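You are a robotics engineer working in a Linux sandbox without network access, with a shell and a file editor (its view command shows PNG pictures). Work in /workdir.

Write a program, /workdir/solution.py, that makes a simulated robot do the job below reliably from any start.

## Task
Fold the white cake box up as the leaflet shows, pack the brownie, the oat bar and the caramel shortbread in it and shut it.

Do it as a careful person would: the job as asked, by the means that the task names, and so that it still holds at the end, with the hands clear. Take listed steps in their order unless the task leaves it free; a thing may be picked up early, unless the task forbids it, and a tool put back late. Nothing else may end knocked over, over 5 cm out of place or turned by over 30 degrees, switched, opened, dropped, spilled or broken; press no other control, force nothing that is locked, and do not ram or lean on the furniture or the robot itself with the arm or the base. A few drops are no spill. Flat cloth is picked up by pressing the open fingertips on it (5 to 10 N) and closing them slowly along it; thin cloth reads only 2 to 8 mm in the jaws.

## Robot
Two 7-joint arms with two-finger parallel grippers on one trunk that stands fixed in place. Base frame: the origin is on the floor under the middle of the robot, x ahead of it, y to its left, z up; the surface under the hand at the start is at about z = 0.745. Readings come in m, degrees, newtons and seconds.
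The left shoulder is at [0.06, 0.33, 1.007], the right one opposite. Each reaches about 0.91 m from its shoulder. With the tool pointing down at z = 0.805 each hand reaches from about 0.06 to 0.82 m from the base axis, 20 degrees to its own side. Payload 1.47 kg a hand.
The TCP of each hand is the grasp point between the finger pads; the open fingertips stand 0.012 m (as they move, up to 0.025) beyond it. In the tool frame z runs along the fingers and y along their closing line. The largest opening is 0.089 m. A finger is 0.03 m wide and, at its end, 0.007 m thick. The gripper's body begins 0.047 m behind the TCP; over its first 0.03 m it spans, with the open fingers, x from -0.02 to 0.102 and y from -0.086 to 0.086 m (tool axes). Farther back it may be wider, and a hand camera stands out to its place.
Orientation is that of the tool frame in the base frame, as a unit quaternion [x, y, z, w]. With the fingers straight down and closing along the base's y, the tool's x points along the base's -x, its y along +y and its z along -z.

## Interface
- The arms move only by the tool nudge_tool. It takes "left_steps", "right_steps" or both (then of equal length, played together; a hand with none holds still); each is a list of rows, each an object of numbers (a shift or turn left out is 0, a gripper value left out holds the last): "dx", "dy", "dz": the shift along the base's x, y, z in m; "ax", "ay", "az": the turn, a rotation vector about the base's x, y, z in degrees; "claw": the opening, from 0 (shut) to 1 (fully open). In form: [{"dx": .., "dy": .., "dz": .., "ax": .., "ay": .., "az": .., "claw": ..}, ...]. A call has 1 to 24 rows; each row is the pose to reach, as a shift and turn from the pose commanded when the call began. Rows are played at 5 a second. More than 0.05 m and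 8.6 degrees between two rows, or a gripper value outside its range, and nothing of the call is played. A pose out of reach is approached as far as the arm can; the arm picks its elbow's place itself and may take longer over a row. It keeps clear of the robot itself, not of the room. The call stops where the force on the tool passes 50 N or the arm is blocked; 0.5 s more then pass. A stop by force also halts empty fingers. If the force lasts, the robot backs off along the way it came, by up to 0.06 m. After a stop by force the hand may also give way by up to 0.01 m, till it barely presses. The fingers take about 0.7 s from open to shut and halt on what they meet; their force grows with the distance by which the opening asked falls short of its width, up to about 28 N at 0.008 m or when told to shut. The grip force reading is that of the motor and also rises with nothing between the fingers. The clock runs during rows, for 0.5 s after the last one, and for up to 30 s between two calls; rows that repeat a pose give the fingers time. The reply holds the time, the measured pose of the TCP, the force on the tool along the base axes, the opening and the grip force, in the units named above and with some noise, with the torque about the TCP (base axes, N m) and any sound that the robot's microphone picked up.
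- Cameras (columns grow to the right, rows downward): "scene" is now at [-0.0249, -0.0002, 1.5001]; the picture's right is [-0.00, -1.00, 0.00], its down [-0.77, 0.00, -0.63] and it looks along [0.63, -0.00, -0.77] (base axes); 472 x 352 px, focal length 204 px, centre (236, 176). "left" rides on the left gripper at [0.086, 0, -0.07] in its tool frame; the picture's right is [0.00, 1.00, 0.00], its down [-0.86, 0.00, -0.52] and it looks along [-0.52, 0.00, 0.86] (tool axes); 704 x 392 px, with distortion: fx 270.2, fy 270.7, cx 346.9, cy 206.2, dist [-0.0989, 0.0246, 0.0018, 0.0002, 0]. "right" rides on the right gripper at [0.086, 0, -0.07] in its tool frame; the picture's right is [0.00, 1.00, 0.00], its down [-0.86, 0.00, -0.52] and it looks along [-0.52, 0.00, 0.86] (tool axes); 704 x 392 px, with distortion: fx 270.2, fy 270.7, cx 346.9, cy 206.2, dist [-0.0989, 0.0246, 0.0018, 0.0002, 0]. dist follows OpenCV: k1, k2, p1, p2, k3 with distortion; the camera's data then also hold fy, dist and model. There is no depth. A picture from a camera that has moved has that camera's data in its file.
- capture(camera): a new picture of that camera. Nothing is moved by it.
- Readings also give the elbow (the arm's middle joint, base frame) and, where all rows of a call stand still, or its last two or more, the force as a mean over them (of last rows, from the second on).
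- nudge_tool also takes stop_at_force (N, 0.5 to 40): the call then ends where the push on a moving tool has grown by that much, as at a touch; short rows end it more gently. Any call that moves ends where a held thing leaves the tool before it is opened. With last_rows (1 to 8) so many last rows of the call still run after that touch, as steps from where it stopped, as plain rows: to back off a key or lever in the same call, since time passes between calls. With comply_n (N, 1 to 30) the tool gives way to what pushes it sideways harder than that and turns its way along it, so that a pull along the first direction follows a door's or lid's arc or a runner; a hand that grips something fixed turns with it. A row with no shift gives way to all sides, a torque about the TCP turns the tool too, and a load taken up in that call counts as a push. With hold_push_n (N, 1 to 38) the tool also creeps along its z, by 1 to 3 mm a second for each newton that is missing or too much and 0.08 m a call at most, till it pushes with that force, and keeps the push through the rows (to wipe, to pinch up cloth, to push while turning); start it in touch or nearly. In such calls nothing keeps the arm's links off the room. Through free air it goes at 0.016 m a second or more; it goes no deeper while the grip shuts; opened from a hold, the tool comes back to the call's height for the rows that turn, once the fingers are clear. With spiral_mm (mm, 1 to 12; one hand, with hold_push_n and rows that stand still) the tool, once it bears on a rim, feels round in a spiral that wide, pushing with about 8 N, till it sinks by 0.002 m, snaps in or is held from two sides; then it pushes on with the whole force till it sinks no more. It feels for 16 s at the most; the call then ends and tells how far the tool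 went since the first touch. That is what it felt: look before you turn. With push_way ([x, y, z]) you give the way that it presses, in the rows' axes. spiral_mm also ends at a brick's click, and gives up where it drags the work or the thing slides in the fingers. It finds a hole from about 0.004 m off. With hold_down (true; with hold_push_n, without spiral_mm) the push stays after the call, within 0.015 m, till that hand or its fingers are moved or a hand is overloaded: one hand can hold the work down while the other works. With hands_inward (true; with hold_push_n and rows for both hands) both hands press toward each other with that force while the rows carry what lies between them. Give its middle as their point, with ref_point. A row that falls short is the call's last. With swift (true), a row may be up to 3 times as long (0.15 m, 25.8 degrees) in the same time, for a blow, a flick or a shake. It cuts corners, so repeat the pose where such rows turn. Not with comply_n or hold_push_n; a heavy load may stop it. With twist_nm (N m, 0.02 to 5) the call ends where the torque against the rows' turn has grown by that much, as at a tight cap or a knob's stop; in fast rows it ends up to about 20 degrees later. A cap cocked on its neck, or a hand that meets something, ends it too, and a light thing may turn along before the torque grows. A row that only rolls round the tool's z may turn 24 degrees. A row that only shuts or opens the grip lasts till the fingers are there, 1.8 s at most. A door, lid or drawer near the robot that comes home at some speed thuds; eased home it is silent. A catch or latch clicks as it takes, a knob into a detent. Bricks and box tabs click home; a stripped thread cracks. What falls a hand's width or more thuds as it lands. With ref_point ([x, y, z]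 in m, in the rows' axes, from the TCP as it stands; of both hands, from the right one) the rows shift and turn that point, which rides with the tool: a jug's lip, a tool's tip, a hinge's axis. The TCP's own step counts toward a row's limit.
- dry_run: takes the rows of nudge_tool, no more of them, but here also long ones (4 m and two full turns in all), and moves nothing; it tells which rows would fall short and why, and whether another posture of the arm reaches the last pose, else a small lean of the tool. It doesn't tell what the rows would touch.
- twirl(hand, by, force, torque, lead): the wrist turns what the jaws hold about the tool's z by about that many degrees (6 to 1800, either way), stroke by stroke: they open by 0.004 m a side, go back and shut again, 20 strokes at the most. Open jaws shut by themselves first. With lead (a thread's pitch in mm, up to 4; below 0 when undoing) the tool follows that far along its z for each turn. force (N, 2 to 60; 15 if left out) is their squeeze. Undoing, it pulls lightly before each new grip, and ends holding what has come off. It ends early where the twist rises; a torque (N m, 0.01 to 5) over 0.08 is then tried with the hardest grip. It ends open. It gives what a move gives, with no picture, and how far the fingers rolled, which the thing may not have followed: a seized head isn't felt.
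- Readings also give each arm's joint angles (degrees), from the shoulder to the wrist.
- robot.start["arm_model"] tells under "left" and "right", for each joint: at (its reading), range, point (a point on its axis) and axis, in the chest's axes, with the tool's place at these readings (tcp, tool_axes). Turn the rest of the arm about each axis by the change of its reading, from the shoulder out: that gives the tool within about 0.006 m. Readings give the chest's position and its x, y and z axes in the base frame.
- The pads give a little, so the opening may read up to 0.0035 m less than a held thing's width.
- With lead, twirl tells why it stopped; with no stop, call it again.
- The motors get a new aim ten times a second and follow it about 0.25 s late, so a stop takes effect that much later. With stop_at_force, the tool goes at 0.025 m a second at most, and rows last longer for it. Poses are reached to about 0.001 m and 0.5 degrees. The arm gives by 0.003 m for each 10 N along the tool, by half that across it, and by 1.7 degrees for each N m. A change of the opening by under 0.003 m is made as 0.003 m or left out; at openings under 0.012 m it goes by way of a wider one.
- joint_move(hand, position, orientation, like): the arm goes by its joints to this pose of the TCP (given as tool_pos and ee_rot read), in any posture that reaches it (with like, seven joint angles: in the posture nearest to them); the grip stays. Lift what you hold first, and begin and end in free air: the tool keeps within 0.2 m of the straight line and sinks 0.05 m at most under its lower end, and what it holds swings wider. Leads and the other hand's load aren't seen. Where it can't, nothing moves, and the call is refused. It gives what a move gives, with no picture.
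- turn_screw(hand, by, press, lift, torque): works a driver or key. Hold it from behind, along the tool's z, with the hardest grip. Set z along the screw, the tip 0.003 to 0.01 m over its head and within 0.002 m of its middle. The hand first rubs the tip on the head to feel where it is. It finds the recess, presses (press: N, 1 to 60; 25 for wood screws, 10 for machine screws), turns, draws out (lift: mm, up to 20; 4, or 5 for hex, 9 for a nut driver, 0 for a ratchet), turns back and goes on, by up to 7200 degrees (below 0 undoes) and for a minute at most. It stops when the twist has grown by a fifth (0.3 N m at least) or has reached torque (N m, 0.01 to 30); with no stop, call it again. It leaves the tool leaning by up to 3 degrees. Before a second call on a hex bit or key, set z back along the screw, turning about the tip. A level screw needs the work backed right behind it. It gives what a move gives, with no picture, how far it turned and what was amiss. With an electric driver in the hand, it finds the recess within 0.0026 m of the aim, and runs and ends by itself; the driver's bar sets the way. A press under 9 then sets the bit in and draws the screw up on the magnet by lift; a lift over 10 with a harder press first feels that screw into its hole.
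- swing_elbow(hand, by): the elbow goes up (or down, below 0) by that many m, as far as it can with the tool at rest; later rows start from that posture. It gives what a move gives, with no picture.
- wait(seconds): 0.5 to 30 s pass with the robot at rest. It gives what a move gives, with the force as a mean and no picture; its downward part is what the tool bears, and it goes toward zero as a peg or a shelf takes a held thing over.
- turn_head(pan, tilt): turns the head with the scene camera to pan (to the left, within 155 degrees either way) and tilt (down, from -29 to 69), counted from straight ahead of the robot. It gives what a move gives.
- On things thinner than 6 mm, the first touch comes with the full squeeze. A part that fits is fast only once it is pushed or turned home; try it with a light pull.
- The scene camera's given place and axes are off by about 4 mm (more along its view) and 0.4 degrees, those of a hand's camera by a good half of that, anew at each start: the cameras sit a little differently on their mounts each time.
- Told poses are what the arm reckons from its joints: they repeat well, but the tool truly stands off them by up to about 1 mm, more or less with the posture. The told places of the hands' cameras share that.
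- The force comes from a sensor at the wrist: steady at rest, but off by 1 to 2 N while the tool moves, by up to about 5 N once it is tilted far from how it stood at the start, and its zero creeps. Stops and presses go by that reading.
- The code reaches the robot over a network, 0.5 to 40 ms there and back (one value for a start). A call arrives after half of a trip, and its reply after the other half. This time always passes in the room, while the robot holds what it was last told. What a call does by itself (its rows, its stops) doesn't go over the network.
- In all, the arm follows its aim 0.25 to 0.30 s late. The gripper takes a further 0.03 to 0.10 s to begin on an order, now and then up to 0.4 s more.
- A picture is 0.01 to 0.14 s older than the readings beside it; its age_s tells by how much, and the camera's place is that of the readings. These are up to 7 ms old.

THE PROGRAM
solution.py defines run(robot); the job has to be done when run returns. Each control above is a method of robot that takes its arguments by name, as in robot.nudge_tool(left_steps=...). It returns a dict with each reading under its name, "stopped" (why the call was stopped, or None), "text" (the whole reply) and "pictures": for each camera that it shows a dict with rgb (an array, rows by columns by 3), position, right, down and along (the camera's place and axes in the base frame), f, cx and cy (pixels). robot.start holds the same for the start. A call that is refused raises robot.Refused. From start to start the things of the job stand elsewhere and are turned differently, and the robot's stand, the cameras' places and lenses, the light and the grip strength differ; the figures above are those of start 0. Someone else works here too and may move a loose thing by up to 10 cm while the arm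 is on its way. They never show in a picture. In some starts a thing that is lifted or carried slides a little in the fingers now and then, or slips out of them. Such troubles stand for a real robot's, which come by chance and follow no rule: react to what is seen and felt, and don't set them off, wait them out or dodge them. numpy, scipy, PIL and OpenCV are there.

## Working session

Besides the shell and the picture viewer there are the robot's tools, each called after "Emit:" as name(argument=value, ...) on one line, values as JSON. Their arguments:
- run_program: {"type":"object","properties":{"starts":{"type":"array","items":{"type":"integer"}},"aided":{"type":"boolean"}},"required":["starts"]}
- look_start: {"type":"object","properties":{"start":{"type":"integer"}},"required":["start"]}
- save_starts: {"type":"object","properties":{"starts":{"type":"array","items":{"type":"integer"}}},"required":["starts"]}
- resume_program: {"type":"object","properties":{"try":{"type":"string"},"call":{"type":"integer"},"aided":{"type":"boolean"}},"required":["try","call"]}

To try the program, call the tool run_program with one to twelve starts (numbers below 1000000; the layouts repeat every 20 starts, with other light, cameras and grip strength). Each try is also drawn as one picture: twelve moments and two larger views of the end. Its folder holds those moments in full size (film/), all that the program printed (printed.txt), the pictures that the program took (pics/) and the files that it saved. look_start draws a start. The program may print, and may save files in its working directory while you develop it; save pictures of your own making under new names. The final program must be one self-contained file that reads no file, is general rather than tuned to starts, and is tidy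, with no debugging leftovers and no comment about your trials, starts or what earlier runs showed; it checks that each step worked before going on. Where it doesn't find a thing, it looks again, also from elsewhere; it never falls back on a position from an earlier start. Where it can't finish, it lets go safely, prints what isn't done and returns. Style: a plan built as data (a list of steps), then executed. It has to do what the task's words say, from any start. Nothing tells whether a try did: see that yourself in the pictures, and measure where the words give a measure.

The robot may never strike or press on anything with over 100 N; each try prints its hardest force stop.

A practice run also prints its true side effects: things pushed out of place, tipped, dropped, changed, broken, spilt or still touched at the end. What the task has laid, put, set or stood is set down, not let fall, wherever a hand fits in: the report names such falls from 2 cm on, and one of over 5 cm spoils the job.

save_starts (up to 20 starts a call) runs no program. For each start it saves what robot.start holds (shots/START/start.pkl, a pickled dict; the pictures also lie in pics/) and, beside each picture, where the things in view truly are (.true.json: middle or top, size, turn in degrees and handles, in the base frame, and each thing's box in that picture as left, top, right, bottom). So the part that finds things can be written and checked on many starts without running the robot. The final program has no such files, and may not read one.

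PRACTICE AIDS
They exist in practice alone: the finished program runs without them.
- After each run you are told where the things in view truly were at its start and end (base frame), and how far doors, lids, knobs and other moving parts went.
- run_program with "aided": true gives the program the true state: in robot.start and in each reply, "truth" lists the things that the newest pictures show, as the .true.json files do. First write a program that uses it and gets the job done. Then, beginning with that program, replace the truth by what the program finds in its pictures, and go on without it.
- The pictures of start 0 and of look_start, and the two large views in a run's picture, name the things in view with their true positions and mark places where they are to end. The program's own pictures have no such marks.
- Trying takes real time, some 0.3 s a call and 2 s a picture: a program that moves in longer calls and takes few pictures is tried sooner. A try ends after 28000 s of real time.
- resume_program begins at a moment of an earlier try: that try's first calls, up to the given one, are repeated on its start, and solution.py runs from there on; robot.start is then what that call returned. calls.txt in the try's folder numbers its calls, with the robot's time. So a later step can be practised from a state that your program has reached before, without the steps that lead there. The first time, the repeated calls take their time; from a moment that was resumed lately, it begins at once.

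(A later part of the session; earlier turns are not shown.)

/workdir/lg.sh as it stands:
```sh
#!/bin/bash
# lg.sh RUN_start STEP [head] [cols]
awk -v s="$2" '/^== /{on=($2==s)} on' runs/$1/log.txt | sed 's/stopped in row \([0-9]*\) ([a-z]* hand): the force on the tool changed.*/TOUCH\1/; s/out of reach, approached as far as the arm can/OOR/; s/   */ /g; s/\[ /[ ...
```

Emit:
run_program(starts=[66,68,63,77,61,62,65,67], aided=true)

```text
start 66: the program ran to its end; ended at 800 s after 507 calls; force stops 0; side effects: none; picture: runs/065_start66/film.png
truly, at the start (base frame, m): white cake box middle [0.463, 0.082, 0.746], turned 8.0 degrees; brownie middle [0.655, -0.242, 0.765], turned -70.0 degrees; white cake box inside top [0.463, 0.084, 0.748], turned 8.0 degrees; oat bar middle [0.742, -0.217, 0.764], turned -77.0 degrees; caramel shortbread middle [0.828, -0.193, 0.764], turned -72.0 degrees; white cake box back wall middle [0.447, 0.198, 0.746], turned to -0.0 degrees (shut 90.0, open 0.0); white cake box left side middle [0.352, 0.066, 0.746], turned to 0.0 degrees (shut 90.0, open 0.0); white cake box right side middle [0.574, 0.097, 0.746], turned to 0.0 degrees (shut 90.0, open 0.0); white cake box left back ear middle [0.336, 0.182, 0.746], turned to 0.0 degrees (shut 90.0, open 0.0); white cake box right back ear middle [0.558, 0.213, 0.746], turned to 0.0 degrees (shut 90.0, open 0.0); white cake box front wall middle [0.479, -0.034, 0.746], turned to -0.0 degrees (shut 90.0, open 0.0); white cake box wall top middle [0.483, -0.063, 0.746], turned to -0.0 degrees (shut 90.0, open 0.0); white cake box left front ear middle [0.368, -0.05, 0.746], turned to -0.0 degrees (shut 90.0, open 0.0); white cake box lid middle [0.431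, 0.309, 0.746], turned to 0.0 degrees (shut 90.0, open 0.0); serving slate middle [0.742, -0.217, 0.749], turned -74.0 degrees; white cake box right front ear middle [0.59, -0.019, 0.746], turned to -0.0 degrees (shut 90.0, open 0.0)
truly, at the end (base frame, m): white cake box middle [0.46, 0.148, 0.746], turned 1.0 degrees; white cake box wall top middle [0.461, 0.06, 0.798], turned to 78.3 degrees (shut 90.0, open 0.0); white cake box front wall middle [0.461, 0.057, 0.772], turned to 89.6 degrees (shut 90.0, open 0.0); white cake box lid flap middle [0.461, 0.067, 0.775], turned to 89.8 degrees (shut 90.0, open 0.0); white cake box inner wall middle [0.461, 0.064, 0.774], turned to 100.8 degrees (shut 90.0, open 0.0); white cake box back wall middle [0.459, 0.24, 0.772], turned to 90.0 degrees (shut 90.0, open 0.0); white cake box right front ear middle [0.519, 0.061, 0.772], turned to 89.6 degrees (shut 90.0, open 0.0); white cake box right back ear middle [0.517, 0.237, 0.772], turned to 89.6 degrees (shut 90.0, open 0.0); white cake box lid middle [0.46, 0.153, 0.797], turned to 90.4 degrees (shut 90.0, open 0.0); white cake box right lid wing middle [0.542, 0.151, 0.777], turned to 90.5 degrees (shut 90.0, open 0.0); white cake box left side middle [0.373, 0.147, 0.772], turned to 89.2 degrees (shut 90.0, open 0.0); white cake box right side middle [0.547, 0.149, 0.772], turned to 89.2 degrees (shut 90.0, open 0.0); cake box leaflet middle [0.763, 0.206, 0.878], turned -88.0 degrees; serving slate middle [0.742, -0.217, 0.749], turned -74.0 degrees
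truly, parts that move: white cake box back wall turns from 90 (shut) to 0 (open) degrees: -0 at the start, -0.9 to 90.5 on the way, 90 at the end; white cake box left side turns from 90 (shut) to 0 (open) degrees: 0 at the start, 0 to 161.5 on the way, 89.2 at the end; white cake box right side turns from 90 (shut) to 0 (open) degrees: 0 at the start, 0 to 160.8 on the way, 89.2 at the end; white cake box left back ear turns from 90 (shut) to 0 (open) degrees: 0 at the start, -78.8 to 155.4 on the way, 90 at the end; white cake box right back ear turns from 90 (shut) to 0 (open) degrees: 0 at the start, -77.2 to 90 on the way, 89.6 at the end; white cake box front wall turns from 90 (shut) to 0 (open) degrees: -0 at the start, -0.1 to 90.5 on the way, 89.6 at the end; white cake box wall top turns from 90 (shut) to 0 (open) degrees: -0 at the start, -0 to 80.4 on the way, 78.3 at the end; white cake box left front ear turns from 90 (shut) to 0 (open) degrees: -0 at the start, -78.9 to 158.4 on the way, 89.6 at the end
pack the oat bar: the oat bar has slipped out of the fingers
pack the caramel shortbread: the caramel shortbread has slipped out of the fingers
END None

start 68: the program ran to its end; ended at 750 s after 464 calls; force stops 0; side effects: none; picture: runs/065_start68/film.png
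truly, at the start (base frame, m): white cake box middle [0.456, 0.067, 0.746], turned 45.0 degrees; brownie middle [0.434, -0.2, 0.765], turned -140.0 degrees; white cake box inside top [0.455, 0.068, 0.748], turned 45.0 degrees; oat bar middle [0.487, -0.273, 0.764], turned -147.0 degrees; caramel shortbread middle [0.54, -0.345, 0.764], turned -142.0 degrees; serving slate middle [0.487, -0.273, 0.749], turned -144.0 degrees; white cake box left side middle [0.377, -0.012, 0.746], turned to 0.0 degrees (shut 90.0, open 0.0); white cake box left back ear middle [0.295, 0.071, 0.746], turned to 0.0 degrees (shut 90.0, open 0.0); white cake box back wall middle [0.374, 0.15, 0.746], turned to -0.0 degrees (shut 90.0, open 0.0); white cake box inner wall middle [0.579, -0.057, 0.746], turned to 0.0 degrees (shut 90.0, open 0.0); white cake box left front ear middle [0.459, -0.095, 0.746], turned to -0.0 degrees (shut 90.0, open 0.0); white cake box front wall middle [0.539, -0.017, 0.746], turned to -0.0 degrees (shut 90.0, open 0.0); white cake box wall top middle [0.559, -0.037, 0.746], turned to -0.0 degrees (shut 90.0, open 0.0); white cake box right side middle [0.536, 0.146, 0.746], turned to -0.0 degrees (shut 90.0, open 0.0); white cake box right back ear middle [0.454, 0.229, 0.746], turned to 0.0 degrees (shut 90.0, open 0.0); white cake box left lid wing middle [0.22, 0.161, 0.746], turned to 0.0 degrees (shut 90.0, open 0.0)
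truly, at the end (base frame, m): white cake box middle [0.436, 0.144, 0.746], turned 4.0 degrees; white cake box wall top middle [0.442, 0.055, 0.798], turned to 80.2 degrees (shut 90.0, open 0.0); white cake box lid flap middle [0.442, 0.063, 0.776], turned to 89.3 degrees (shut 90.0, open 0.0); white cake box front wall middle [0.443, 0.052, 0.772], turned to 89.5 degrees (shut 90.0, open 0.0); white cake box inner wall middle [0.442, 0.059, 0.774], turned to 98.9 degrees (shut 90.0, open 0.0); white cake box back wall middle [0.43, 0.235, 0.772], turned to 89.4 degrees (shut 90.0, open 0.0); white cake box right front ear middle [0.5, 0.059, 0.772], turned to 89.6 degrees (shut 90.0, open 0.0); white cake box right back ear middle [0.488, 0.236, 0.772], turned to 89.6 degrees (shut 90.0, open 0.0); white cake box lid middle [0.436, 0.149, 0.797], turned to 90.8 degrees (shut 90.0, open 0.0); white cake box left lid wing middle [0.354, 0.14, 0.777], turned to 90.2 degrees (shut 90.0, open 0.0); white cake box right lid wing middle [0.518, 0.151, 0.777], turned to 90.0 degrees (shut 90.0, open 0.0); white cake box right side middle [0.523, 0.15, 0.772], turned to 89.2 degrees (shut 90.0, open 0.0); white cake box left side middle [0.35, 0.138, 0.772], turned to 89.2 degrees (shut 90.0, open 0.0); serving slate middle [0.487, -0.273, 0.749], turned -144.0 degrees; cake box leaflet middle [0.768, 0.139, 0.878], turned -75.0 degrees
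truly, parts that move: white cake box left side turns from 90 (shut) to 0 (open) degrees: 0 at the start, 0 to 161.4 on the way, 89.2 at the end; white cake box left back ear turns from 90 (shut) to 0 (open) degrees: 0 at the start, -78.8 to 156 on the way, 90 at the end; white cake box back wall turns from 90 (shut) to 0 (open) degrees: -0 at the start, -0.7 to 90.5 on the way, 89.4 at the end; white cake box inner wall turns from 90 (shut) to 0 (open) degrees: 0 at the start, 0 to 126.1 on the way, 98.9 at the end; white cake box left front ear turns from 90 (shut) to 0 (open) degrees: -0 at the start, -78.9 to 157.7 on the way, 89.6 at the end; white cake box front wall turns from 90 (shut) to 0 (open) degrees: -0 at the start, -0.1 to 90.6 on the way, 89.5 at the end; white cake box wall top turns from 90 (shut) to 0 (open) degrees: -0 at the start, -0 to 82.3 on the way, 80.2 at the end; white cake box right side turns from 90 (shut) to 0 (open) degrees: -0 at the start, -0 to 160.6 on the way, 89.2 at the end
END None

start 63: the program ran to its end; ended at 755 s after 459 calls; force stops 0; side effects: none; picture: runs/065_start63/film.png
truly, at the start (base frame, m): white cake box middle [0.443, 0.097, 0.746], turned 36.0 degrees; brownie middle [0.623, -0.229, 0.765], turned 77.0 degrees; white cake box inside top [0.442, 0.099, 0.748], turned 36.0 degrees; oat bar middle [0.537, -0.203, 0.764], turned 70.0 degrees; caramel shortbread middle [0.451, -0.177, 0.764], turned 75.0 degrees; white cake box back wall middle [0.374, 0.191, 0.746], turned to -0.0 degrees (shut 90.0, open 0.0); white cake box right side middle [0.533, 0.164, 0.746], turned to -0.0 degrees (shut 90.0, open 0.0); white cake box right back ear middle [0.464, 0.258,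 0.746], turned to 0.0 degrees (shut 90.0, open 0.0); white cake box left side middle [0.353, 0.03, 0.746], turned to 0.0 degrees (shut 90.0, open 0.0); white cake box left back ear middle [0.284, 0.125, 0.746], turned to 0.0 degrees (shut 90.0, open 0.0); white cake box front wall middle [0.513, 0.003, 0.746], turned to -0.0 degrees (shut 90.0, open 0.0); white cake box right front ear middle [0.603, 0.069, 0.746], turned to -0.0 degrees (shut 90.0, open 0.0); white cake box wall top middle [0.53, -0.02, 0.746], turned to -0.0 degrees (shut 90.0, open 0.0); serving slate middle [0.537, -0.203, 0.749], turned 73.0 degrees; white cake box lid middle [0.307, 0.282, 0.746], turned to -0.0 degrees (shut 90.0, open 0.0); white cake box right lid wing middle [0.387, 0.345, 0.746], turned to 0.0 degrees (shut 90.0, open 0.0)
truly, at the end (base frame, m): white cake box middle [0.474, 0.142, 0.746], turned -1.0 degrees; white cake box wall top middle [0.473, 0.054, 0.798], turned to 78.4 degrees (shut 90.0, open 0.0); white cake box front wall middle [0.473, 0.051, 0.772], turned to 89.6 degrees (shut 90.0, open 0.0); white cake box inner wall middle [0.473, 0.058, 0.774], turned to 100.6 degrees (shut 90.0, open 0.0); white cake box lid flap middle [0.473, 0.061, 0.774], turned to 88.9 degrees (shut 90.0, open 0.0); white cake box back wall middle [0.475, 0.234, 0.772], turned to 89.5 degrees (shut 90.0, open 0.0); white cake box right front ear middle [0.53, 0.053, 0.772], turned to 89.6 degrees (shut 90.0, open 0.0); white cake box right back ear middle [0.533, 0.23, 0.772], turned to 89.6 degrees (shut 90.0, open 0.0); white cake box lid middle [0.474, 0.148, 0.796], turned to 91.2 degrees (shut 90.0, open 0.0); white cake box left lid wing middle [0.392, 0.145, 0.776],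 turned to 90.7 degrees (shut 90.0, open 0.0); white cake box right lid wing middle [0.556, 0.144, 0.776], turned to 90.6 degrees (shut 90.0, open 0.0); white cake box right side middle [0.561, 0.142, 0.772], turned to 89.3 degrees (shut 90.0, open 0.0); white cake box left side middle [0.387, 0.143, 0.772], turned to 89.3 degrees (shut 90.0, open 0.0); serving slate middle [0.537, -0.203, 0.749], turned 73.0 degrees; cake box leaflet middle [0.808, 0.145, 0.878], turned -93.0 degrees
truly, parts that move: white cake box back wall turns from 90 (shut) to 0 (open) degrees: -0 at the start, -0.7 to 90.5 on the way, 89.5 at the end; white cake box right side turns from 90 (shut) to 0 (open) degrees: -0 at the start, -0 to 160.7 on the way, 89.3 at the end; white cake box right back ear turns from 90 (shut) to 0 (open) degrees: 0 at the start, -76.8 to 90.1 on the way, 89.6 at the end; white cake box left side turns from 90 (shut) to 0 (open) degrees: 0 at the start, 0 to 161.3 on the way, 89.3 at the end; white cake box left back ear turns from 90 (shut) to 0 (open) degrees: 0 at the start, -78.7 to 156.1 on the way, 90 at the end; white cake box front wall turns from 90 (shut) to 0 (open) degrees: -0 at the start, -0.1 to 90.6 on the way, 89.6 at the end; white cake box right front ear turns from 90 (shut) to 0 (open) degrees: -0 at the start, -76.8 to 90.2 on the way, 89.6 at the end; white cake box wall top turns from 90 (shut) to 0 (open) degrees: -0 at the start, -0 to 80.7 on the way, 78.4 at the end
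END None

start 77: the program ran to its end; ended at 360 s after 224 calls; force stops 0; side effects: none; picture: runs/065_start77/film.png
truly, at the start (base frame, m): white cake box middle [0.475, 0.294, 0.746], turned -2.0 degrees; brownie middle [0.709, -0.081, 0.765], turned 134.0 degrees; white cake box inside top [0.475, 0.295, 0.748], turned -2.0 degrees; oat bar middle [0.64, -0.139, 0.764], turned 127.0 degrees; caramel shortbread middle [0.571, -0.196, 0.764], turned 132.0 degrees; serving slate middle [0.64, -0.139, 0.749], turned 130.0 degrees; white cake box front wall middle [0.471, 0.176, 0.746], turned to -0.0 degrees (shut 90.0, open 0.0); white cake box wall top middle [0.47, 0.148, 0.746], turned to -0.0 degrees (shut 90.0, open 0.0); white cake box left front ear middle [0.359, 0.18, 0.746], turned to -0.0 degrees (shut 90.0, open 0.0); white cake box inner wall middle [0.469, 0.119, 0.746], turned to 0.0 degrees (shut 90.0, open 0.0); white cake box left side middle [0.362, 0.297, 0.746], turned to 0.0 degrees (shut 90.0, open 0.0); white cake box right front ear middle [0.583, 0.173, 0.746], turned to -0.0 degrees (shut 90.0, open 0.0); white cake box right side middle [0.587, 0.29, 0.746], turned to 0.0 degrees (shut 90.0, open 0.0); white cake box back wall middle [0.478, 0.411, 0.746], turned to -0.0 degrees (shut 90.0, open 0.0); white cake box left back ear middle [0.366, 0.414, 0.746], turned to 0.0 degrees (shut 90.0, open 0.0); white cake box right back ear middle [0.59, 0.407, 0.746], turned to 0.0 degrees (shut 90.0, open 0.0)
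truly, at the end (base frame, m): white cake box middle [0.426, 0.18, 0.746], turned 0.0 degrees; brownie middle [0.709, -0.081, 0.765], turned 134.0 degrees; white cake box inside top [0.426, 0.182, 0.748], turned 0.0 degrees; oat bar middle [0.64, -0.139, 0.764], turned 127.0 degrees; caramel shortbread middle [0.571, -0.196, 0.764], turned 132.0 degrees; white cake box inner wall middle [0.426, 0.07, 0.807], turned to 72.1 degrees (shut 90.0, open 0.0); white cake box back wall middle [0.426, 0.297, 0.747], turned to 0.0 degrees (shut 90.0, open 0.0); white cake box wall top middle [0.426, 0.053, 0.788], turned to 18.3 degrees (shut 90.0, open 0.0); white cake box left back ear middle [0.321, 0.29, 0.772], turned to -39.7 degrees (shut 90.0, open 0.0); white cake box right front ear middle [0.484, 0.09, 0.772], turned to 86.6 degrees (shut 90.0, open 0.0); white cake box right back ear middle [0.531, 0.29, 0.772], turned to -38.9 degrees (shut 90.0, open 0.0); white cake box front wall middle [0.426, 0.071, 0.766], turned to 47.8 degrees (shut 90.0, open 0.0); white cake box left side middle [0.34, 0.18, 0.772], turned to 89.4 degrees (shut 90.0, open 0.0); white cake box right side middle [0.513, 0.18, 0.772], turned to 89.5 degrees (shut 90.0, open 0.0); white cake box left front ear middle [0.369, 0.09, 0.772], turned to 86.5 degrees (shut 90.0, open 0.0); white cake box lid middle [0.427, 0.409, 0.747], turned to -0.0 degrees (shut 90.0, open 0.0)
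truly, parts that move: white cake box front wall turns from 90 (shut) to 0 (open) degrees: -0 at the start, -0.1 to 90.5 on the way, 47.8 at the end; white cake box wall top turns from 90 (shut) to 0 (open) degrees: -0 at the start, -0 to 38.2 on the way, 18.3 at the end; white cake box left front ear turns from 90 (shut) to 0 (open) degrees: -0 at the start, -78.6 to 157.5 on the way, 86.5 at the end; white cake box inner wall turns from 90 (shut) to 0 (open) degrees: 0 at the start, 0 to 126.8 on the way, 72.1 at the end; white cake box left side turns from 90 (shut) to 0 (open) degrees: 0 at the start, 0 to 161.3 on the way, 89.4 at the end; white cake box right front ear turns from 90 (shut) to 0 (open) degrees: -0 at the start, -77.5 to 110.1 on the way, 86.6 at the end; white cake box right side turns from 90 (shut) to 0 (open) degrees: 0 at the start, 0 to 160.9 on the way, 89.5 at the end; white cake box back wall turns from 90 (shut) to 0 (open) degrees: -0 at the start, -0 to 0.4 on the way, 0 at the end
solution.py:1483: RuntimeWarning: Mean of empty slice.
  log("   blank", self.pose, "err", self.pose - [T[k] for k in POSE], [round(support([v], self.box).mean(), 2) for v in vs])
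  ret = ret.dtype.type(ret / rcount)
roll the front wall over the ears: the jaws do not hold the rolled wall
roll the front wall over the ears: the inner wall jams
roll the front wall over the ears: the inner wall jams
FAILED 7 roll the front wall over the ears

start 61: the program ran to its end; ended at 740 s after 448 calls; force stops 0; side effects: none; picture: runs/065_start61/film.png
truly, at the start (base frame, m): white cake box middle [0.571, 0.164, 0.746], turned -14.0 degrees; brownie middle [0.643, -0.114, 0.765], turned 159.0 degrees; white cake box inside top [0.572, 0.166, 0.748], turned -14.0 degrees; oat bar middle [0.605, -0.196, 0.764], turned 152.0 degrees; caramel shortbread middle [0.567, -0.278, 0.764], turned 157.0 degrees; white cake box left side middle [0.463, 0.192, 0.746], turned to 0.0 degrees (shut 90.0, open 0.0); white cake box left front ear middle [0.434, 0.078, 0.746], turned to -0.0 degrees (shut 90.0, open 0.0); white cake box left back ear middle [0.492, 0.305, 0.746], turned to 0.0 degrees (shut 90.0, open 0.0); white cake box front wall middle [0.542, 0.051, 0.746], turned to -0.0 degrees (shut 90.0, open 0.0); white cake box wall top middle [0.535, 0.023, 0.746], turned to -0.0 degrees (shut 90.0, open 0.0); white cake box inner wall middle [0.528, -0.005, 0.746], turned to 0.0 degrees (shut 90.0, open 0.0); white cake box back wall middle [0.601, 0.278, 0.746], turned to -0.0 degrees (shut 90.0, open 0.0); white cake box right side middle [0.68, 0.136, 0.746], turned to 0.0 degrees (shut 90.0, open 0.0); white cake box right front ear middle [0.651, 0.023, 0.746], turned to -0.0 degrees (shut 90.0, open 0.0); serving slate middle [0.605, -0.196, 0.749], turned 155.0 degrees; white cake box left lid wing middle [0.531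, 0.415, 0.746], turned to 0.0 degrees (shut 90.0, open 0.0)
truly, at the end (base frame, m): white cake box middle [0.481, 0.14, 0.746], turned 1.0 degrees; white cake box wall top middle [0.482, 0.052, 0.798], turned to 78.1 degrees (shut 90.0, open 0.0); white cake box lid flap middle [0.482, 0.059, 0.775], turned to 89.9 degrees (shut 90.0, open 0.0); white cake box front wall middle [0.482, 0.049, 0.772], turned to 89.6 degrees (shut 90.0, open 0.0); white cake box inner wall middle [0.482, 0.056, 0.774], turned to 100.9 degrees (shut 90.0, open 0.0); white cake box back wall middle [0.479, 0.232, 0.772], turned to 90.0 degrees (shut 90.0, open 0.0); white cake box right front ear middle [0.539, 0.053, 0.772], turned to 89.6 degrees (shut 90.0, open 0.0); white cake box right back ear middle [0.538, 0.229, 0.772], turned to 89.6 degrees (shut 90.0, open 0.0); white cake box lid middle [0.48, 0.145, 0.797], turned to 90.3 degrees (shut 90.0, open 0.0); white cake box right lid wing middle [0.562, 0.143, 0.777], turned to 91.4 degrees (shut 90.0, open 0.0); white cake box left side middle [0.394, 0.139, 0.772], turned to 89.2 degrees (shut 90.0, open 0.0); white cake box right side middle [0.567, 0.141, 0.772], turned to 89.2 degrees (shut 90.0, open 0.0); serving slate middle [0.605, -0.196, 0.749], turned 155.0 degrees; cake box leaflet middle [0.882, 0.111, 0.878], turned -88.0 degrees
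truly, parts that move: white cake box left side turns from 90 (shut) to 0 (open) degrees: 0 at the start, -0.7 to 161.5 on the way, 89.2 at the end; white cake box left front ear turns from 90 (shut) to 0 (open) degrees: -0 at the start, -78.9 to 158.1 on the way, 89.6 at the end; white cake box left back ear turns from 90 (shut) to 0 (open) degrees: 0 at the start, -78.8 to 155.5 on the way, 90 at the end; white cake box front wall turns from 90 (shut) to 0 (open) degrees: -0 at the start, -0.1 to 90.6 on the way, 89.6 at the end; white cake box wall top turns from 90 (shut) to 0 (open) degrees: -0 at the start, -0 to 80.3 on the way, 78.1 at the end; white cake box inner wall turns from 90 (shut) to 0 (open) degrees: 0 at the start, 0 to 126.3 on the way, 100.9 at the end; white cake box back wall turns from 90 (shut) to 0 (open) degrees: -0 at the start, -0.7 to 90.5 on the way, 90 at the end; white cake box right side turns from 90 (shut) to 0 (open) degrees: 0 at the start, 0 to 160.6 on the way, 89.2 at the end
END None

start 62: the program ran to its end; ended at 741 s after 458 calls; force stops 0; side effects: none; picture: runs/065_start62/film.png
truly, at the start (base frame, m): white cake box middle [0.518, 0.151, 0.746], turned -1.0 degrees; brownie middle [0.614, -0.191, 0.765], turned 131.0 degrees; white cake box inside top [0.518, 0.153, 0.748], turned -1.0 degrees; oat bar middle [0.542, -0.245, 0.764], turned 124.0 degrees; caramel shortbread middle [0.469, -0.299, 0.764], turned 129.0 degrees; serving slate middle [0.542, -0.245, 0.749], turned 127.0 degrees; white cake box left side middle [0.406, 0.154, 0.746], turned to 0.0 degrees (shut 90.0, open 0.0); white cake box left front ear middle [0.403, 0.036, 0.746], turned to -0.0 degrees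 (shut 90.0, open 0.0); white cake box front wall middle [0.515, 0.034, 0.746], turned to -0.0 degrees (shut 90.0, open 0.0); white cake box wall top middle [0.515, 0.005, 0.746], turned to -0.0 degrees (shut 90.0, open 0.0); white cake box left back ear middle [0.408, 0.27, 0.746], turned to 0.0 degrees (shut 90.0, open 0.0); white cake box inner wall middle [0.514, -0.023, 0.746], turned to 0.0 degrees (shut 90.0, open 0.0); white cake box back wall middle [0.52, 0.269, 0.746], turned to -0.0 degrees (shut 90.0, open 0.0); white cake box right side middle [0.63, 0.149, 0.746], turned to 0.0 degrees (shut 90.0, open 0.0); white cake box right front ear middle [0.627, 0.032, 0.746], turned to -0.0 degrees (shut 90.0, open 0.0); white cake box left lid wing middle [0.421, 0.386, 0.746], turned to 0.0 degrees (shut 90.0, open 0.0)
truly, at the end (base frame, m): white cake box middle [0.479, 0.133, 0.746], turned 3.0 degrees; white cake box wall top middle [0.484, 0.045, 0.798], turned to 78.4 degrees (shut 90.0, open 0.0); white cake box lid flap middle [0.484, 0.052, 0.775], turned to 89.9 degrees (shut 90.0, open 0.0); white cake box front wall middle [0.485, 0.041, 0.772], turned to 89.6 degrees (shut 90.0, open 0.0); white cake box back wall middle [0.474, 0.224, 0.772], turned to 90.0 degrees (shut 90.0, open 0.0); white cake box inner wall middle [0.484, 0.048, 0.774], turned to 100.7 degrees (shut 90.0, open 0.0); white cake box right front ear middle [0.542, 0.048, 0.772], turned to 89.6 degrees (shut 90.0, open 0.0); white cake box right back ear middle [0.532, 0.225, 0.772], turned to 89.6 degrees (shut 90.0, open 0.0); white cake box lid middle [0.479, 0.138, 0.797], turned to 90.3 degrees (shut 90.0, open 0.0); white cake box left lid wing middle [0.397, 0.13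, 0.777], turned to 90.3 degrees (shut 90.0, open 0.0); white cake box right lid wing middle [0.561, 0.139, 0.777], turned to 89.6 degrees (shut 90.0, open 0.0); white cake box right side middle [0.566, 0.138, 0.772], turned to 89.2 degrees (shut 90.0, open 0.0); white cake box left side middle [0.392, 0.128, 0.772], turned to 89.2 degrees (shut 90.0, open 0.0); serving slate middle [0.542, -0.245, 0.749], turned 127.0 degrees; cake box leaflet middle [0.856, 0.161, 0.878], turned -94.0 degrees
truly, parts that move: white cake box left side turns from 90 (shut) to 0 (open) degrees: 0 at the start, 0 to 161.1 on the way, 89.2 at the end; white cake box left front ear turns from 90 (shut) to 0 (open) degrees: -0 at the start, -78.1 to 156.8 on the way, 89.6 at the end; white cake box front wall turns from 90 (shut) to 0 (open) degrees: -0 at the start, -0.1 to 90.6 on the way, 89.6 at the end; white cake box wall top turns from 90 (shut) to 0 (open) degrees: -0 at the start, -0 to 80.4 on the way, 78.4 at the end; white cake box left back ear turns from 90 (shut) to 0 (open) degrees: 0 at the start, -78.1 to 156.6 on the way, 90 at the end; white cake box inner wall turns from 90 (shut) to 0 (open) degrees: 0 at the start, 0 to 126 on the way, 100.7 at the end; white cake box back wall turns from 90 (shut) to 0 (open) degrees: -0 at the start, -0.9 to 90.5 on the way, 90 at the end; white cake box right side turns from 90 (shut) to 0 (open) degrees: 0 at the start, 0 to 160.9 on the way, 89.2 at the end
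pack the brownie: the brownie is not felt between the fingers
END None

start 65: the program ran to its end; ended at 787 s after 510 calls; force stops 0; side effects: none; picture: runs/065_start65/film.png
truly, at the start (base frame, m): white cake box middle [0.513, 0.194, 0.746], turned -4.0 degrees; brownie middle [0.553, -0.257, 0.765], turned 11.0 degrees; white cake box inside top [0.513, 0.196, 0.748], turned -4.0 degrees; oat bar middle [0.543, -0.167, 0.764], turned 4.0 degrees; caramel shortbread middle [0.532, -0.078, 0.764], turned 9.0 degrees; white cake box left front ear middle [0.393, 0.084, 0.746], turned to -0.0 degrees (shut 90.0, open 0.0); white cake box left side middle [0.401, 0.202, 0.746], turned to 0.0 degrees (shut 90.0, open 0.0); white cake box front wall middle [0.505, 0.077, 0.746], turned to -0.0 degrees (shut 90.0, open 0.0); white cake box wall top middle [0.503, 0.048, 0.746], turned to -0.0 degrees (shut 90.0, open 0.0); white cake box inner wall middle [0.501, 0.02, 0.746], turned to 0.0 degrees (shut 90.0, open 0.0); white cake box left back ear middle [0.41, 0.318, 0.746], turned to 0.0 degrees (shut 90.0, open 0.0); white cake box right front ear middle [0.617, 0.069, 0.746], turned to -0.0 degrees (shut 90.0, open 0.0); white cake box right side middle [0.625, 0.186, 0.746], turned to 0.0 degrees (shut 90.0, open 0.0); white cake box back wall middle [0.521, 0.311, 0.746], turned to -0.0 degrees (shut 90.0, open 0.0); serving slate middle [0.543, -0.167, 0.749], turned 7.0 degrees; white cake box right back ear middle [0.633, 0.303, 0.746], turned to 0.0 degrees (shut 90.0, open 0.0)
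truly, at the end (base frame, m): white cake box middle [0.485, 0.176, 0.746], turned 1.0 degrees; white cake box wall top middle [0.487, 0.088, 0.798], turned to 77.4 degrees (shut 90.0, open 0.0); white cake box back wall middle [0.483, 0.268, 0.772], turned to 90.0 degrees (shut 90.0, open 0.0); white cake box lid flap middle [0.487, 0.095, 0.776], turned to 90.0 degrees (shut 90.0, open 0.0); white cake box front wall middle [0.487, 0.084, 0.772], turned to 89.6 degrees (shut 90.0, open 0.0); white cake box inner wall middle [0.487, 0.092, 0.774], turned to 101.7 degrees (shut 90.0, open 0.0); white cake box right back ear middle [0.542, 0.266, 0.772], turned to 89.6 degrees (shut 90.0, open 0.0); white cake box right front ear middle [0.545, 0.089, 0.772], turned to 89.6 degrees (shut 90.0, open 0.0); white cake box lid middle [0.485, 0.181, 0.797], turned to 90.2 degrees (shut 90.0, open 0.0); white cake box left lid wing middle [0.403, 0.176, 0.777], turned to 90.7 degrees (shut 90.0, open 0.0); white cake box right lid wing middle [0.567, 0.18, 0.777], turned to 90.8 degrees (shut 90.0, open 0.0); white cake box left side middle [0.398, 0.174, 0.772], turned to 89.2 degrees (shut 90.0, open 0.0); white cake box right side middle [0.572, 0.178, 0.772], turned to 89.2 degrees (shut 90.0, open 0.0); serving slate middle [0.543, -0.167, 0.749], turned 7.0 degrees
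truly, parts that move: white cake box left front ear turns from 90 (shut) to 0 (open) degrees: -0 at the start, -78.6 to 155.3 on the way, 89.6 at the end; white cake box left side turns from 90 (shut) to 0 (open) degrees: 0 at the start, -0.8 to 161.3 on the way, 89.2 at the end; white cake box front wall turns from 90 (shut) to 0 (open) degrees: -0 at the start, -0.1 to 90.6 on the way, 89.6 at the end; white cake box wall top turns from 90 (shut) to 0 (open) degrees: -0 at the start, -0 to 79.7 on the way, 77.4 at the end; white cake box inner wall turns from 90 (shut) to 0 (open) degrees: 0 at the start, 0 to 126 on the way, 101.7 at the end; white cake box left back ear turns from 90 (shut) to 0 (open) degrees: 0 at the start, -78.6 to 156.8 on the way, 90 at the end; white cake box right front ear turns from 90 (shut) to 0 (open) degrees: -0 at the start, -76.4 to 90.4 on the way, 89.6 at the end; white cake box right side turns from 90 (shut) to 0 (open) degrees: 0 at the start, 0 to 160.6 on the way, 89.2 at the end
solution.py:1483: RuntimeWarning: Mean of empty slice.
  log("   blank", self.pose, "err", self.pose - [T[k] for k in POSE], [round(support([v], self.box).mean(), 2) for v in vs])
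  ret = ret.dtype.type(ret / rcount)
raise the front wall: the flap slips off the fingers
END None

start 67: the program ran to its end; ended at 653 s after 403 calls; force stops 0; side effects: brownie was dropped, not set down; brownie was let fall 10 cm into its place; picture: runs/065_start67/film.png
truly, at the start (base frame, m): white cake box middle [0.448, 0.197, 0.746], turned -15.0 degrees; brownie middle [0.566, -0.061, 0.765], turned -164.0 degrees; white cake box inside top [0.448, 0.198, 0.748], turned -15.0 degrees; oat bar middle [0.585, -0.149, 0.764], turned -171.0 degrees; caramel shortbread middle [0.604, -0.237, 0.764], turned -166.0 degrees; serving slate middle [0.585, -0.149, 0.749], turned -168.0 degrees; white cake box front wall middle [0.417, 0.084, 0.746], turned to -0.0 degrees (shut 90.0, open 0.0); white cake box wall top middle [0.409, 0.056, 0.746], turned to -0.0 degrees (shut 90.0, open 0.0); white cake box right side middle [0.556, 0.167, 0.746], turned to 0.0 degrees (shut 90.0, open 0.0); white cake box inner wall middle [0.402, 0.028, 0.746], turned to 0.0 degrees (shut 90.0, open 0.0); white cake box right front ear middle [0.525, 0.054, 0.746], turned to -0.0 degrees (shut 90.0, open 0.0); white cake box left side middle [0.34, 0.226, 0.746], turned to 0.0 degrees (shut 90.0, open 0.0); white cake box left front ear middle [0.309, 0.113, 0.746], turned to -0.0 degrees (shut 90.0, open 0.0); white cake box back wall middle [0.479, 0.31, 0.746], turned to -0.0 degrees (shut 90.0, open 0.0); white cake box right back ear middle [0.587, 0.279, 0.746], turned to 0.0 degrees (shut 90.0, open 0.0); white cake box left back ear middle [0.371, 0.339, 0.746], turned to 0.0 degrees (shut 90.0, open 0.0)
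truly, at the end (base frame, m): white cake box middle [0.46, 0.162, 0.746], turned 2.0 degrees; brownie middle [0.426, 0.115, 0.76], turned -178.0 degrees; white cake box inside top [0.46, 0.164, 0.748], turned 2.0 degrees; oat bar middle [0.585, -0.149, 0.764], turned -171.0 degrees; caramel shortbread middle [0.604, -0.237, 0.764], turned -166.0 degrees; white cake box lid flap middle [0.451, 0.439, 0.894], turned to 48.7 degrees (shut 90.0, open 0.0); white cake box lid middle [0.454, 0.369, 0.821], turned to 11.2 degrees (shut 90.0, open 0.0); white cake box left lid wing middle [0.373, 0.357, 0.839], turned to 91.7 degrees (shut 90.0, open 0.0); white cake box right lid wing middle [0.536, 0.362, 0.839], turned to 90.1 degrees (shut 90.0, open 0.0); white cake box wall top middle [0.462, 0.073, 0.798], turned to 78.2 degrees (shut 90.0, open 0.0); white cake box right front ear middle [0.52, 0.075, 0.773], turned to 89.6 degrees (shut 90.0, open 0.0); white cake box inner wall middle [0.462, 0.077, 0.774], turned to 100.8 degrees (shut 90.0, open 0.0); white cake box front wall middle [0.463, 0.07, 0.772], turned to 89.6 degrees (shut 90.0, open 0.0); white cake box back wall middle [0.456, 0.277, 0.758], turned to 25.7 degrees (shut 90.0, open 0.0); white cake box left back ear middle [0.398, 0.251, 0.773], turned to 85.3 degrees (shut 90.0, open 0.0); white cake box right back ear middle [0.516, 0.254, 0.773], turned to 85.0 degrees (shut 90.0, open 0.0)
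truly, parts that move: white cake box front wall turns from 90 (shut) to 0 (open) degrees: -0 at the start, -0.1 to 90.6 on the way, 89.6 at the end; white cake box wall top turns from 90 (shut) to 0 (open) degrees: -0 at the start, -0 to 80.3 on the way, 78.2 at the end; white cake box right side turns from 90 (shut) to 0 (open) degrees: 0 at the start, 0 to 160.7 on the way, 88.6 at the end; white cake box inner wall turns from 90 (shut) to 0 (open) degrees: 0 at the start, 0 to 126.3 on the way, 100.8 at the end; white cake box right front ear turns from 90 (shut) to 0 (open) degrees: -0 at the start, -76.8 to 90.5 on the way, 89.6 at the end; white cake box left side turns from 90 (shut) to 0 (open) degrees: 0 at the start, 0 to 161.3 on the way, 88.7 at the end; white cake box left front ear turns from 90 (shut) to 0 (open) degrees: -0 at the start, -78.8 to 157.3 on the way, 89.6 at the end; white cake box back wall turns from 90 (shut) to 0 (open) degrees: -0 at the start, -0.9 to 78 on the way, 25.7 at the end
solution.py:1483: RuntimeWarning: Mean of empty slice.
  log("   blank", self.pose, "err", self.pose - [T[k] for k in POSE], [round(support([v], self.box).mean(), 2) for v in vs])
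  ret = ret.dtype.type(ret / rcount)
pack the brownie: a pose is out of reach
pack the brownie: the fingers cannot get at the brownie
pack the brownie: the fingers cannot get at the brownie
FAILED 16 pack the brownie
```

```bash
cd /workdir; ./lg.sh 065_start77 7 70 190; echo; ./lg.sh 065_start61 7 40 190
```

```text
== 7 roll the front wall over the ears (after call 166)
 look [435. 175.6 -0.1] err [0.2 -1.8 -0. ] 0.84 0.3s
 170 274s R [35.1 -193.6 126.2] F[-0.1 -0.1 0.3] w60.5/0 j7=40 |[0 1 1] t0
 171 275s R [35.4 -193.6 77.3] F[-0.3 -0.2 0.1] w60.5/0 j7=41 |[0 1 1] t0
 172 280s R [35.6 -85.1 65.9] F[-0.2 -0.8 3.1] w54.5/0 j7=51 FW=90 WT=13 nFE=90 IW=67 fFE=90 |[0 1 1] t0
 173 282s R [35.5 -81.6 63.1] F[0. -0.7 2.8] w51.5/0 j7=52 WT=14 IW=71 |[0 1 1] t0
 174 286s R [35.6 -77.2 32.4] F[0.2 0.4 3.8] w30.4/0 j7=52 FW=90 WT=12 IW=124 |[0 1 1] t0
 175 289s R [35.9 -80.5 26.5] F[1.1 7.5 7.3] w21.6/17 j7=52 FW=90 WT=26 IW=127 |[0 1 1] t0
 176 290s R [35.9 -83.1 23.4] F[0.7 5.6 4.1] w17.3/20 j7=52 WT=38 IW=125 |[0 1 1] t0
!!!! roll the front wall over the ears: the jaws do not hold the rolled wall
 177 292s R [35.7 -83. 24.4] F[-0.7 0.4 1.8] w38.0/0 j7=52 FW=89 WT=30 IW=116 |[0 1 1] t0
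 178 295s R [34.4 -88.3 140.2] F[-0.1 -0.3 0.2] w37.5/0 j7=50 FW=52 WT=18 nFE=85 IW=72 fFE=85 |[0 1 1] t0
 179 298s L [-8.2 89.1 110.7] F[0.5 -0.9 -0.2] w0.0/17 j7=70 |[-3 2 1] t0
 look [431.9 177.1 -0.1] err [-0.4 -1. 0. ] 0.87 FW=51.1+0.7 WT=18.1-12.2 IW=72.1-39.6 0.5s
 183 299s L [0.5 60.1 100.1] F[-0.1 -0.9 0. ] w0.0/17 j7=73 |[0 1 1] t0
 look [431.1 177. -0.1] err [-1.1 -1.1 -0. ] 0.87 0.3s
 187 301s L [0.1 60.2 69.9] F[0.4 -1. 0. ] w0.0/17 j7=70 |[1 1 1] t0
 188 304s L [0.9 59.7 8.4] F[0. -0.2 0.3] w0.0/15 j7=61 |[1 1 1] t0
 189 305s L [0.9 59.7 7.6] F[-1.2 -0.3 20.3] w0.0/15 j7=60 |[1 1 1] t0
 190 306s L [0.9 59.7 7.5] F[-1.9 1.5 25.1] w0.0/15 j7=60 |[1 1 1] t0
 191 307s L [0.9 59.6 7.6] F[-0.6 1.5 24.4] w0.0/16 j7=60 |[1 1 1] t0
 look [432.3 177.6 -0.1] err [-0.1 -0.5 0.1] 0.74 0.3s
 195 309s R [35.1 -192.8 124.2] F[-0.6 -0.1 0.4] w60.5/0 j7=40
 196 310s R [35.1 -193. 75.8] F[-0.2 -0.6 0.3] w60.5/0 j7=40
 197 316s R [35.1 -85.2 63.3] F[-0.4 -0.5 0.2] w54.5/0 j7=50
 198 316s R [35.2 -81.1 60. ] F[-0.9 -1.1 1. ] w51.5/0 j7=51 IW=78
 199 320s R [35.6 -77.2 52.4] F[-13.3 -16.2 40.3] w35.2/11 j7=53 FW=59 WT=27 nFE=96 IW=94 nS=90 fFE=95 fS=90
!!!! roll the front wall over the ears: the inner wall jams
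 200 322s R [36. -77.6 56.1] F[-1. -0.7 1.1] w55.2/0 j7=53 FW=50 WT=21 nFE=87 IW=86 fFE=87
 201 325s R [35. -75.4 152.2] F[-0.3 -0.3 -0.1] w55.2/0 j7=50 WT=18 IW=72
 202 328s L [-9.1 87.7 111.1] F[-0.1 -0.7 0. ] w0.0/18 j7=70 |[-3 1 1] t0
 look [428.5 178.6 -0.1] err [-0.3 -0.1 -0. ] 0.91 FW=49.4+0.8 WT=18.2-12.2 IW=72.2-39.7 0.5s
 206 330s L [0.1 58.2 99.3] F[0. -1.3 0.4] w0.0/17 j7=72
 look [428.2 178.9 -0.1] err [-0.6 0.1 -0. ] 0.89 0.3s
 210 331s L [1. 59.5 69.6] F[0.2 -0.6 0. ] w0.0/18 j7=69 |[1 0 1] t0
 211 334s L [0.5 59.9 8.3] F[-0.4 -0.1 2. ] w0.0/14 j7=60 |[1 0 1] t0
 212 335s L [0.4 59.7 7.8] F[-3. -0.4 22.5] w0.0/15 j7=60 |[1 0 1] t0
 213 336s L [0.4 59.7 7.8] F[-0.9 1.3 23.3] w0.0/15 j7=59 |[1 0 1] t0
 look [429.1 179. -0.1] err [0.2 0.3 -0. ] 0.79 0.3s
 217 338s R [34.4 -193.7 124. ] F[-0.5 -0.4 -0.3] w58.4/0 j7=40
 218 339s R [34.5 -193.4 75.4] F[0.1 -0.2 0.4] w58.4/0 j7=40
 219 345s R [34.7 -85.6 63.3] F[0. -0.5 0.1] w54.5/0 j7=50
 220 347s R [34. -82.1 60. ] F[0.6 -0.9 1.4] w51.5/0 j7=51 WT=19 IW=79
 221 352s R [35.2 -78.1 52. ] F[-14.2 -14.3 39.6] w35.2/11 j7=52 FW=57 WT=27 nFE=110 IW=94 fFE=110
!!!! roll the front wall over the ears: the inner wall jams
 222 354s R [35.3 -79.4 55.4] F[0.6 -0.6 1.5] w55.7/0 j7=53 FW=47 WT=21 nFE=87 IW=86 fFE=87
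 223 357s R [33.8 -76.9 151.6] F[-0.5 -0.1 0.2] w55.7/0 j7=50 FW=48 WT=18 IW=72
 224 360s L [-8.2 89. 111.5] F[0. -0.6 0.1] w0.0/17 j7=70 |[-3 1 1] t0
!!!! FAILED 7 roll the front wall over the ears

== 7 roll the front wall over the ears (after call 173)
 look [482.1 147. -1.4] err [-0.6 -0.6 0.2] 0.84 0.3s
 177 285s R [34.9 -194.5 125.1] F[-0.3 -0.1 -0.3] w59.7/0 j7=41 |[1 1 1] t0
 178 287s R [35.1 -193.8 75.9] F[-0.1 -0. -0.1] w60.1/0 j7=44 |[1 1 1] t0
 179 292s R [35. -86.3 65.1] F[0.1 -0.7 2.1] w54.5/0 j7=54 nFE=90 FW=90 WT=13 IW=70 fS=85 fFE=90 |[1 1 1] t0
 180 293s R [35.1 -82.6 62.4] F[0.5 -1. 2.1] w51.5/0 j7=54 IW=72 |[1 1 1] t0
 181 297s R [35.7 -77.8 31.8] F[0.5 -0.9 4.2] w30.0/1 j7=56 IW=125 |[1 1 1] t0
 182 300s R [36.1 -82.8 26.6] F[-1. 3.1 10.8] w19.5/23 j7=56 WT=31 IW=126 fS=86 |[1 0 1] t0
 183 302s R [36.2 -86.8 22.3] F[-0.7 -0. 5.7] w11.6/21 j7=55 WT=51 IW=124 |[1 0 1] t0
 184 304s R [36.7 -86.3 14.5] F[-0.9 2.5 2. ] w16.5/1 j7=47 nS=88 WT=48 IW=122 fS=88 |[1 0 1] t0
 185 305s R [36.7 -88.2 13.1] F[-1.9 1.8 0.2] w9.2/27 j7=48 WT=58 |[1 0 1] t0
 186 307s L [-0.7 57.1 107.4] F[0. -0.1 -0.3] j7=77 WT=59 IW=121 |[2 -1 2] t0
 187 310s L [-54.3 -83.2 79.8] F[0.4 0. 0. ] j7=82 |[2 -1 2] t0
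 188 312s L [-53.9 -83. 60.5] F[0.4 -0.2 0. ] j7=75 |[2 -1 2] t0
 189 313s L [-55.4 -81.9 55.1] F[0.3 0.3 4.7] j7=72 |[2 -1 2] t0
 190 314s L [-55.5 -81.8 54.7] F[0. -0.7 13.2] j7=68 |[2 -1 2] t0
 191 315s L [-55.7 -82. 54.8] F[0. -0.3 21.6] j7=65 |[2 -1 2] t0
 192 316s L [-55.7 -82.1 54.6] F[-0.1 0.1 25. ] j7=64 WT=60 |[2 -1 2] t0
 193 316s L [-55.7 -82.2 54.6] F[-2.2 0.9 34. ] j7=61 IW=119 |[2 -1 2] t0
 194 317s L [-55.7 -82. 54.5] F[1.1 -0.6 34. ] j7=59 |[2 -1 2] t0
 195 318s R [38.5 -89.2 13. ] F[1.3 0.2 -0.4] w9.2/17 j7=48 WT=61 IW=118 |[2 -1 2] t0
 196 320s R [38.5 -89.3 12.9] F[0.7 0.1 -0.5] w9.6/10 j7=48 nS=89 WT=80 IW=100 fS=89 |[2 -1 2] t0 heard: click, click
 197 322s L [-55.9 -81.2 91.5] F[0.2 -0.1 0.1] j7=84 |[2 -1 2] t0
 198 324s L [-49.6 88.8 110. ] F[0.1 -0.5 -0.1] j7=60 |[2 -1 2] t0
 199 326s R [38.7 -88.8 14. ] F[-0.3 -0.2 -0.4] w39.9/0 j7=48 FW=90 WT=79 |[2 -1 2] t0
 200 328s R [37.9 -89.1 113.9] F[-0.3 -0.3 -0.6] w39.9/0 j7=47 |[2 -1 2] t0
 look [482.5 146. -1.3] err [-1.7 -0.2 -0. ] 0.97 FW=89.6-1.9 WT=78.8+1.0 IW=100.3-0.3 0.4s
```

```bash
cd /workdir; ./lg.sh 065_start67 16 50 220; echo; ./lg.sh 065_start62 16 30 200
```

```text
== 16 pack the brownie (after call 350)
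 351 599s R [-1.1 25.2 132.6] F[-0.1 -1.1 0.1] j7=10 |[-1 2 1] t0
 352 602s R [132.8 -364.4 228.8] F[0.2 -0.7 0.1] w88.9/0 j7=20 |[-1 2 1] t0
 cake brownie None true [566. -61. 753. -164. 0.] True
 354 604s R [47.8 -362.1 227.4] F[0.8 -0.4 0. ] w88.9/0 j7=24 |[-1 2 1] t0
 cake brownie [566. -59. 753. 18.] true [566. -61. 753. -164. 0.] True
 look [460.1 161. 1.9] err [1.1 -0.7 0. ] 0.90 0.4s
 359 606s R [98.8 -223.6 87.8] F[0.9 -0.8 0.6] w70.4/0 j7=36 |[-1 1 1] t0
 cake brownie [566. -63. 753. 17.] true [566. -61. 753. -164. 0.] True
 361 608s R [97.7 -226.5 49.9] F[0.2 -0.9 0.1] w70.4/0 j7=37 |[-1 1 1] t0
 362 610s R [98.2 -226.8 17.4] F[0.5 -0.6 0. ] w70.4/0 j7=39 |[-1 1 1] t0
 363 611s R [98.2 -227. 15.8] F[0.3 -0.7 0. ] w58.3/0 j7=39 |[-1 1 1] t0
 364 612s R [98.2 -226.8 14.8] F[0.2 -0.5 1.2] w49.5/2 j7=39 |[-1 1 1] t0
 365 614s R [98.1 -226.9 46.6] F[0.2 -0.7 -0.7] w49.3/2 j7=37 |[-1 1 1] t0
 366 617s R [-40.6 -159.3 73.9] F[0.6 -0.6 -1. ] w49.3/2 j7=66 |[-1 1 1] t0
 look [460. 160.8 1.9] err [0.7 -1. -0. ] 0.95 0.4s
 370 619s R [-39.5 -41.7 73.7] F[0.5 -0.6 -0.8] w49.3/2 j7=88 |[-1 1 1] t0 right hand OOR: row 9 (row 9: joint 1 at its end (1 is at the shoulder); short by 0.011 m and 0.0 degrees)
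 371 620s R [-38.1 -42.9 111.7] F[0.2 -0.7 -0.4] w49.3/3 j7=86 |[-1 1 1] t0 right hand OOR: row 3 (row 3: joint 1 at its end (1 is at the shoulder); short by 0.007 m and 0.0 degrees)
!!!! pack the brownie: a pose is out of reach
 372 622s R [-38. -42.6 115.6] F[0.4 -0.5 -0.2] w69.3/0 j7=86 lid=11 |[0 1 1] t0 heard: thud
 373 623s R [-36.4 -43.6 138.5] F[0.2 -0.6 0. ] w69.3/0 j7=85 |[0 1 1] t0 right hand OOR: row 3 (row 3: joint 1 at its end (1 is at the shoulder); short by 0.007 m and 0.0 degrees)
 look [460.4 161. 1.7] err [0.5 -0.8 0. ] 0.97 0.3s
 377 624s R [-36.8 -43.8 138.4] F[0.1 -0.6 0. ] w69.3/0 j7=85 |[0 1 1] t0
 378 628s R [133.7 -363.7 229.1] F[0.5 -0.5 0.3] w88.9/0 j7=62 |[0 1 1] t0
 cake brownie None true [426. 115. 748. -178. 0.] True
 380 630s R [48.7 -362.3 226.9] F[0.3 -0.7 0.1] w88.4/0 j7=57 |[0 1 1] t0
 cake brownie None true [426. 115. 748. -178. 0.] True
 382 634s R [98.7 -134.7 227.5] F[0.5 -0.7 0.2] w88.4/0 j7=70 |[0 1 1] t0
 cake brownie [425. 113. 748. 2.] true [426. 115. 748. -178. 0.] True
 look [460.5 160.4 1.7] err [0.4 -1.5 0. ] 0.98 0.4s
!!!! pack the brownie: the fingers cannot get at the brownie
 387 636s R [98.1 -132.9 228.1] F[0.3 -0.5 0.1] w88.9/0 j7=70 |[0 2 1] t0
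 388 639s R [79.3 -132.8 345.7] F[0.4 -0.4 0.2] w88.4/0 j7=65 |[0 2 1] t0
 look [461. 160.9 1.7] err [0.9 -0.8 0. ] 0.96 0.4s
 392 640s R [78.8 -133.4 345.5] F[0.4 -0.4 0.2] w88.4/0 j7=65 |[-1 1 1] t0
 393 642s R [132.9 -364.7 229.9] F[0.2 -0.3 0.5] w88.9/0 j7=61 |[-1 1 1] t0
 cake brownie None true [426. 115. 748. -178. 0.] True
 395 644s R [48.3 -362.3 228.1] F[0.3 -0.7 -0.1] w88.4/0 j7=56 |[-1 1 1] t0
 cake brownie None true [426. 115. 748. -178. 0.] True
 397 647s R [98.3 -135.1 228. ] F[0.4 -0.3 0. ] w88.4/0 j7=70 |[-1 1 1] t0
 cake brownie [425. 113. 748. 2.] true [426. 115. 748. -178. 0.] True
 look [460.4 160.4 1.7] err [0.5 -1.4 -0. ] 0.98 0.3s
!!!! pack the brownie: the fingers cannot get at the brownie
 402 650s R [98.1 -133.5 228.2] F[0.3 -0.5 0.2] w88.4/0 j7=70 |[0 2 1] t0
 403 653s R [78.4 -132.2 347.1] F[0.4 -0.3 0. ] w88.9/0 j7=65 |[0 2 1] t0
!!!! FAILED 16 pack the brownie

== 16 pack the brownie (after call 328)
 329 586s R [17.8 45.1 180.3] F[-0.1 0.6 -0.7] j7=39 |[0 2 1] t0
 330 589s R [121.7 -333.8 275.7] F[0. 0.2 -0.6] w88.5/0 j7=17 |[0 2 1] t0
 cake brownie [615. -192. 753. 41.] true [614. -191. 753. 131. 0.] True
 look [479.2 142.1 2.9] err [0.2 -1.6 -0.1] 0.89 0.4s
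 335 592s R [130.3 -325.1 133.9] F[0.2 0.4 -0.4] w71.4/0 j7=-20 |[0 2 1] t0
 cake brownie [615. -191. 753. 41.] true [614. -191. 753. 131. 0.] True
 337 593s R [130.7 -324.1 96.8] F[-0.1 0.6 -0.6] w71.4/0 j7=-19 |[0 2 1] t0
 338 595s R [130.7 -323.8 64.2] F[0.3 0.7 -0.5] w71.4/0 j7=-19 |[0 2 1] t0
 339 596s R [130.7 -323.9 61.4] F[0.4 0.7 -0.4] w59.3/0 j7=-19 |[0 2 1] t0
 340 598s R [130.7 -323.8 59.6] F[0.2 0.8 -0.5] w49.1/0 j7=-19 |[0 2 1] t0
 341 599s R [130.7 -323.9 61.4] F[0.5 0.7 -0.6] w59.3/0 j7=-19 |[0 2 1] t0
 342 601s R [130.7 -323.8 59.3] F[0.3 0.8 -0.7] w47.2/0 j7=-19 |[0 2 1] t0
 343 602s R [130.7 -323.9 61.4] F[0.2 0.8 -0.4] w59.3/0 j7=-19 |[0 2 1] t0
 344 604s R [130.7 -323.8 59.2] F[0.3 0.8 -0.6] w46.0/0 j7=-19 |[0 2 1] t0
!!!! pack the brownie: the brownie is not felt between the fingers
 345 606s R [130.7 -324. 62.8] F[0.3 0.8 -0.6] w65.9/0 j7=-19 |[0 2 1] t0
 346 609s R [132.3 -328.8 182.7] F[0. 0.7 -1. ] w65.9/0 j7=-22 |[0 2 1] t0
 look [479.6 142. 3. ] err [0.6 -1.7 0. ] 0.84 0.4s
 350 610s R [131.5 -329.2 182.3] F[0. 0.5 -0.7] w65.9/0 j7=-22 |[-1 2 1] t0
 351 612s R [107.1 -349.1 229. ] F[0.2 0.5 -0.4] w88.9/0 j7=24 |[-1 2 1] t0
 cake brownie [615. -191. 753. 41.] true [614. -191. 753. 131. 0.] True
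 look [479. 142. 2.8] err [-0. -1.7 -0.1] 0.89 0.4s
 356 614s R [118.9 -340.1 89.7] F[0.3 0.8 -0.3] w71.0/0 j7=-16 |[0 2 1] t0
 cake brownie [615. -191. 753. 41.] true [614. -191. 753. 131. 0.] True
 358 616s R [119.1 -339.7 50.9] F[0.2 0.5 -0.3] w71.0/0 j7=-15 |[0 2 1] t0
 359 617s R [119. -340.4 18.6] F[-0.2 0.4 -0.5] w71.0/0 j7=-14 |[0 2 1] t0
 360 619s R [118.9 -340.4 15.6] F[0. 0.2 -0.3] w58.9/0 j7=-14 |[0 2 1] t0
 361 620s R [118.9 -340.3 14.6] F[0. 0.3 0.5] w49.5/2 j7=-14 |[0 2 1] t0
 362 622s R [119.2 -340.4 47.1] F[0.1 0.2 -1.2] w49.5/2 j7=-15 |[0 2 1] t0
```

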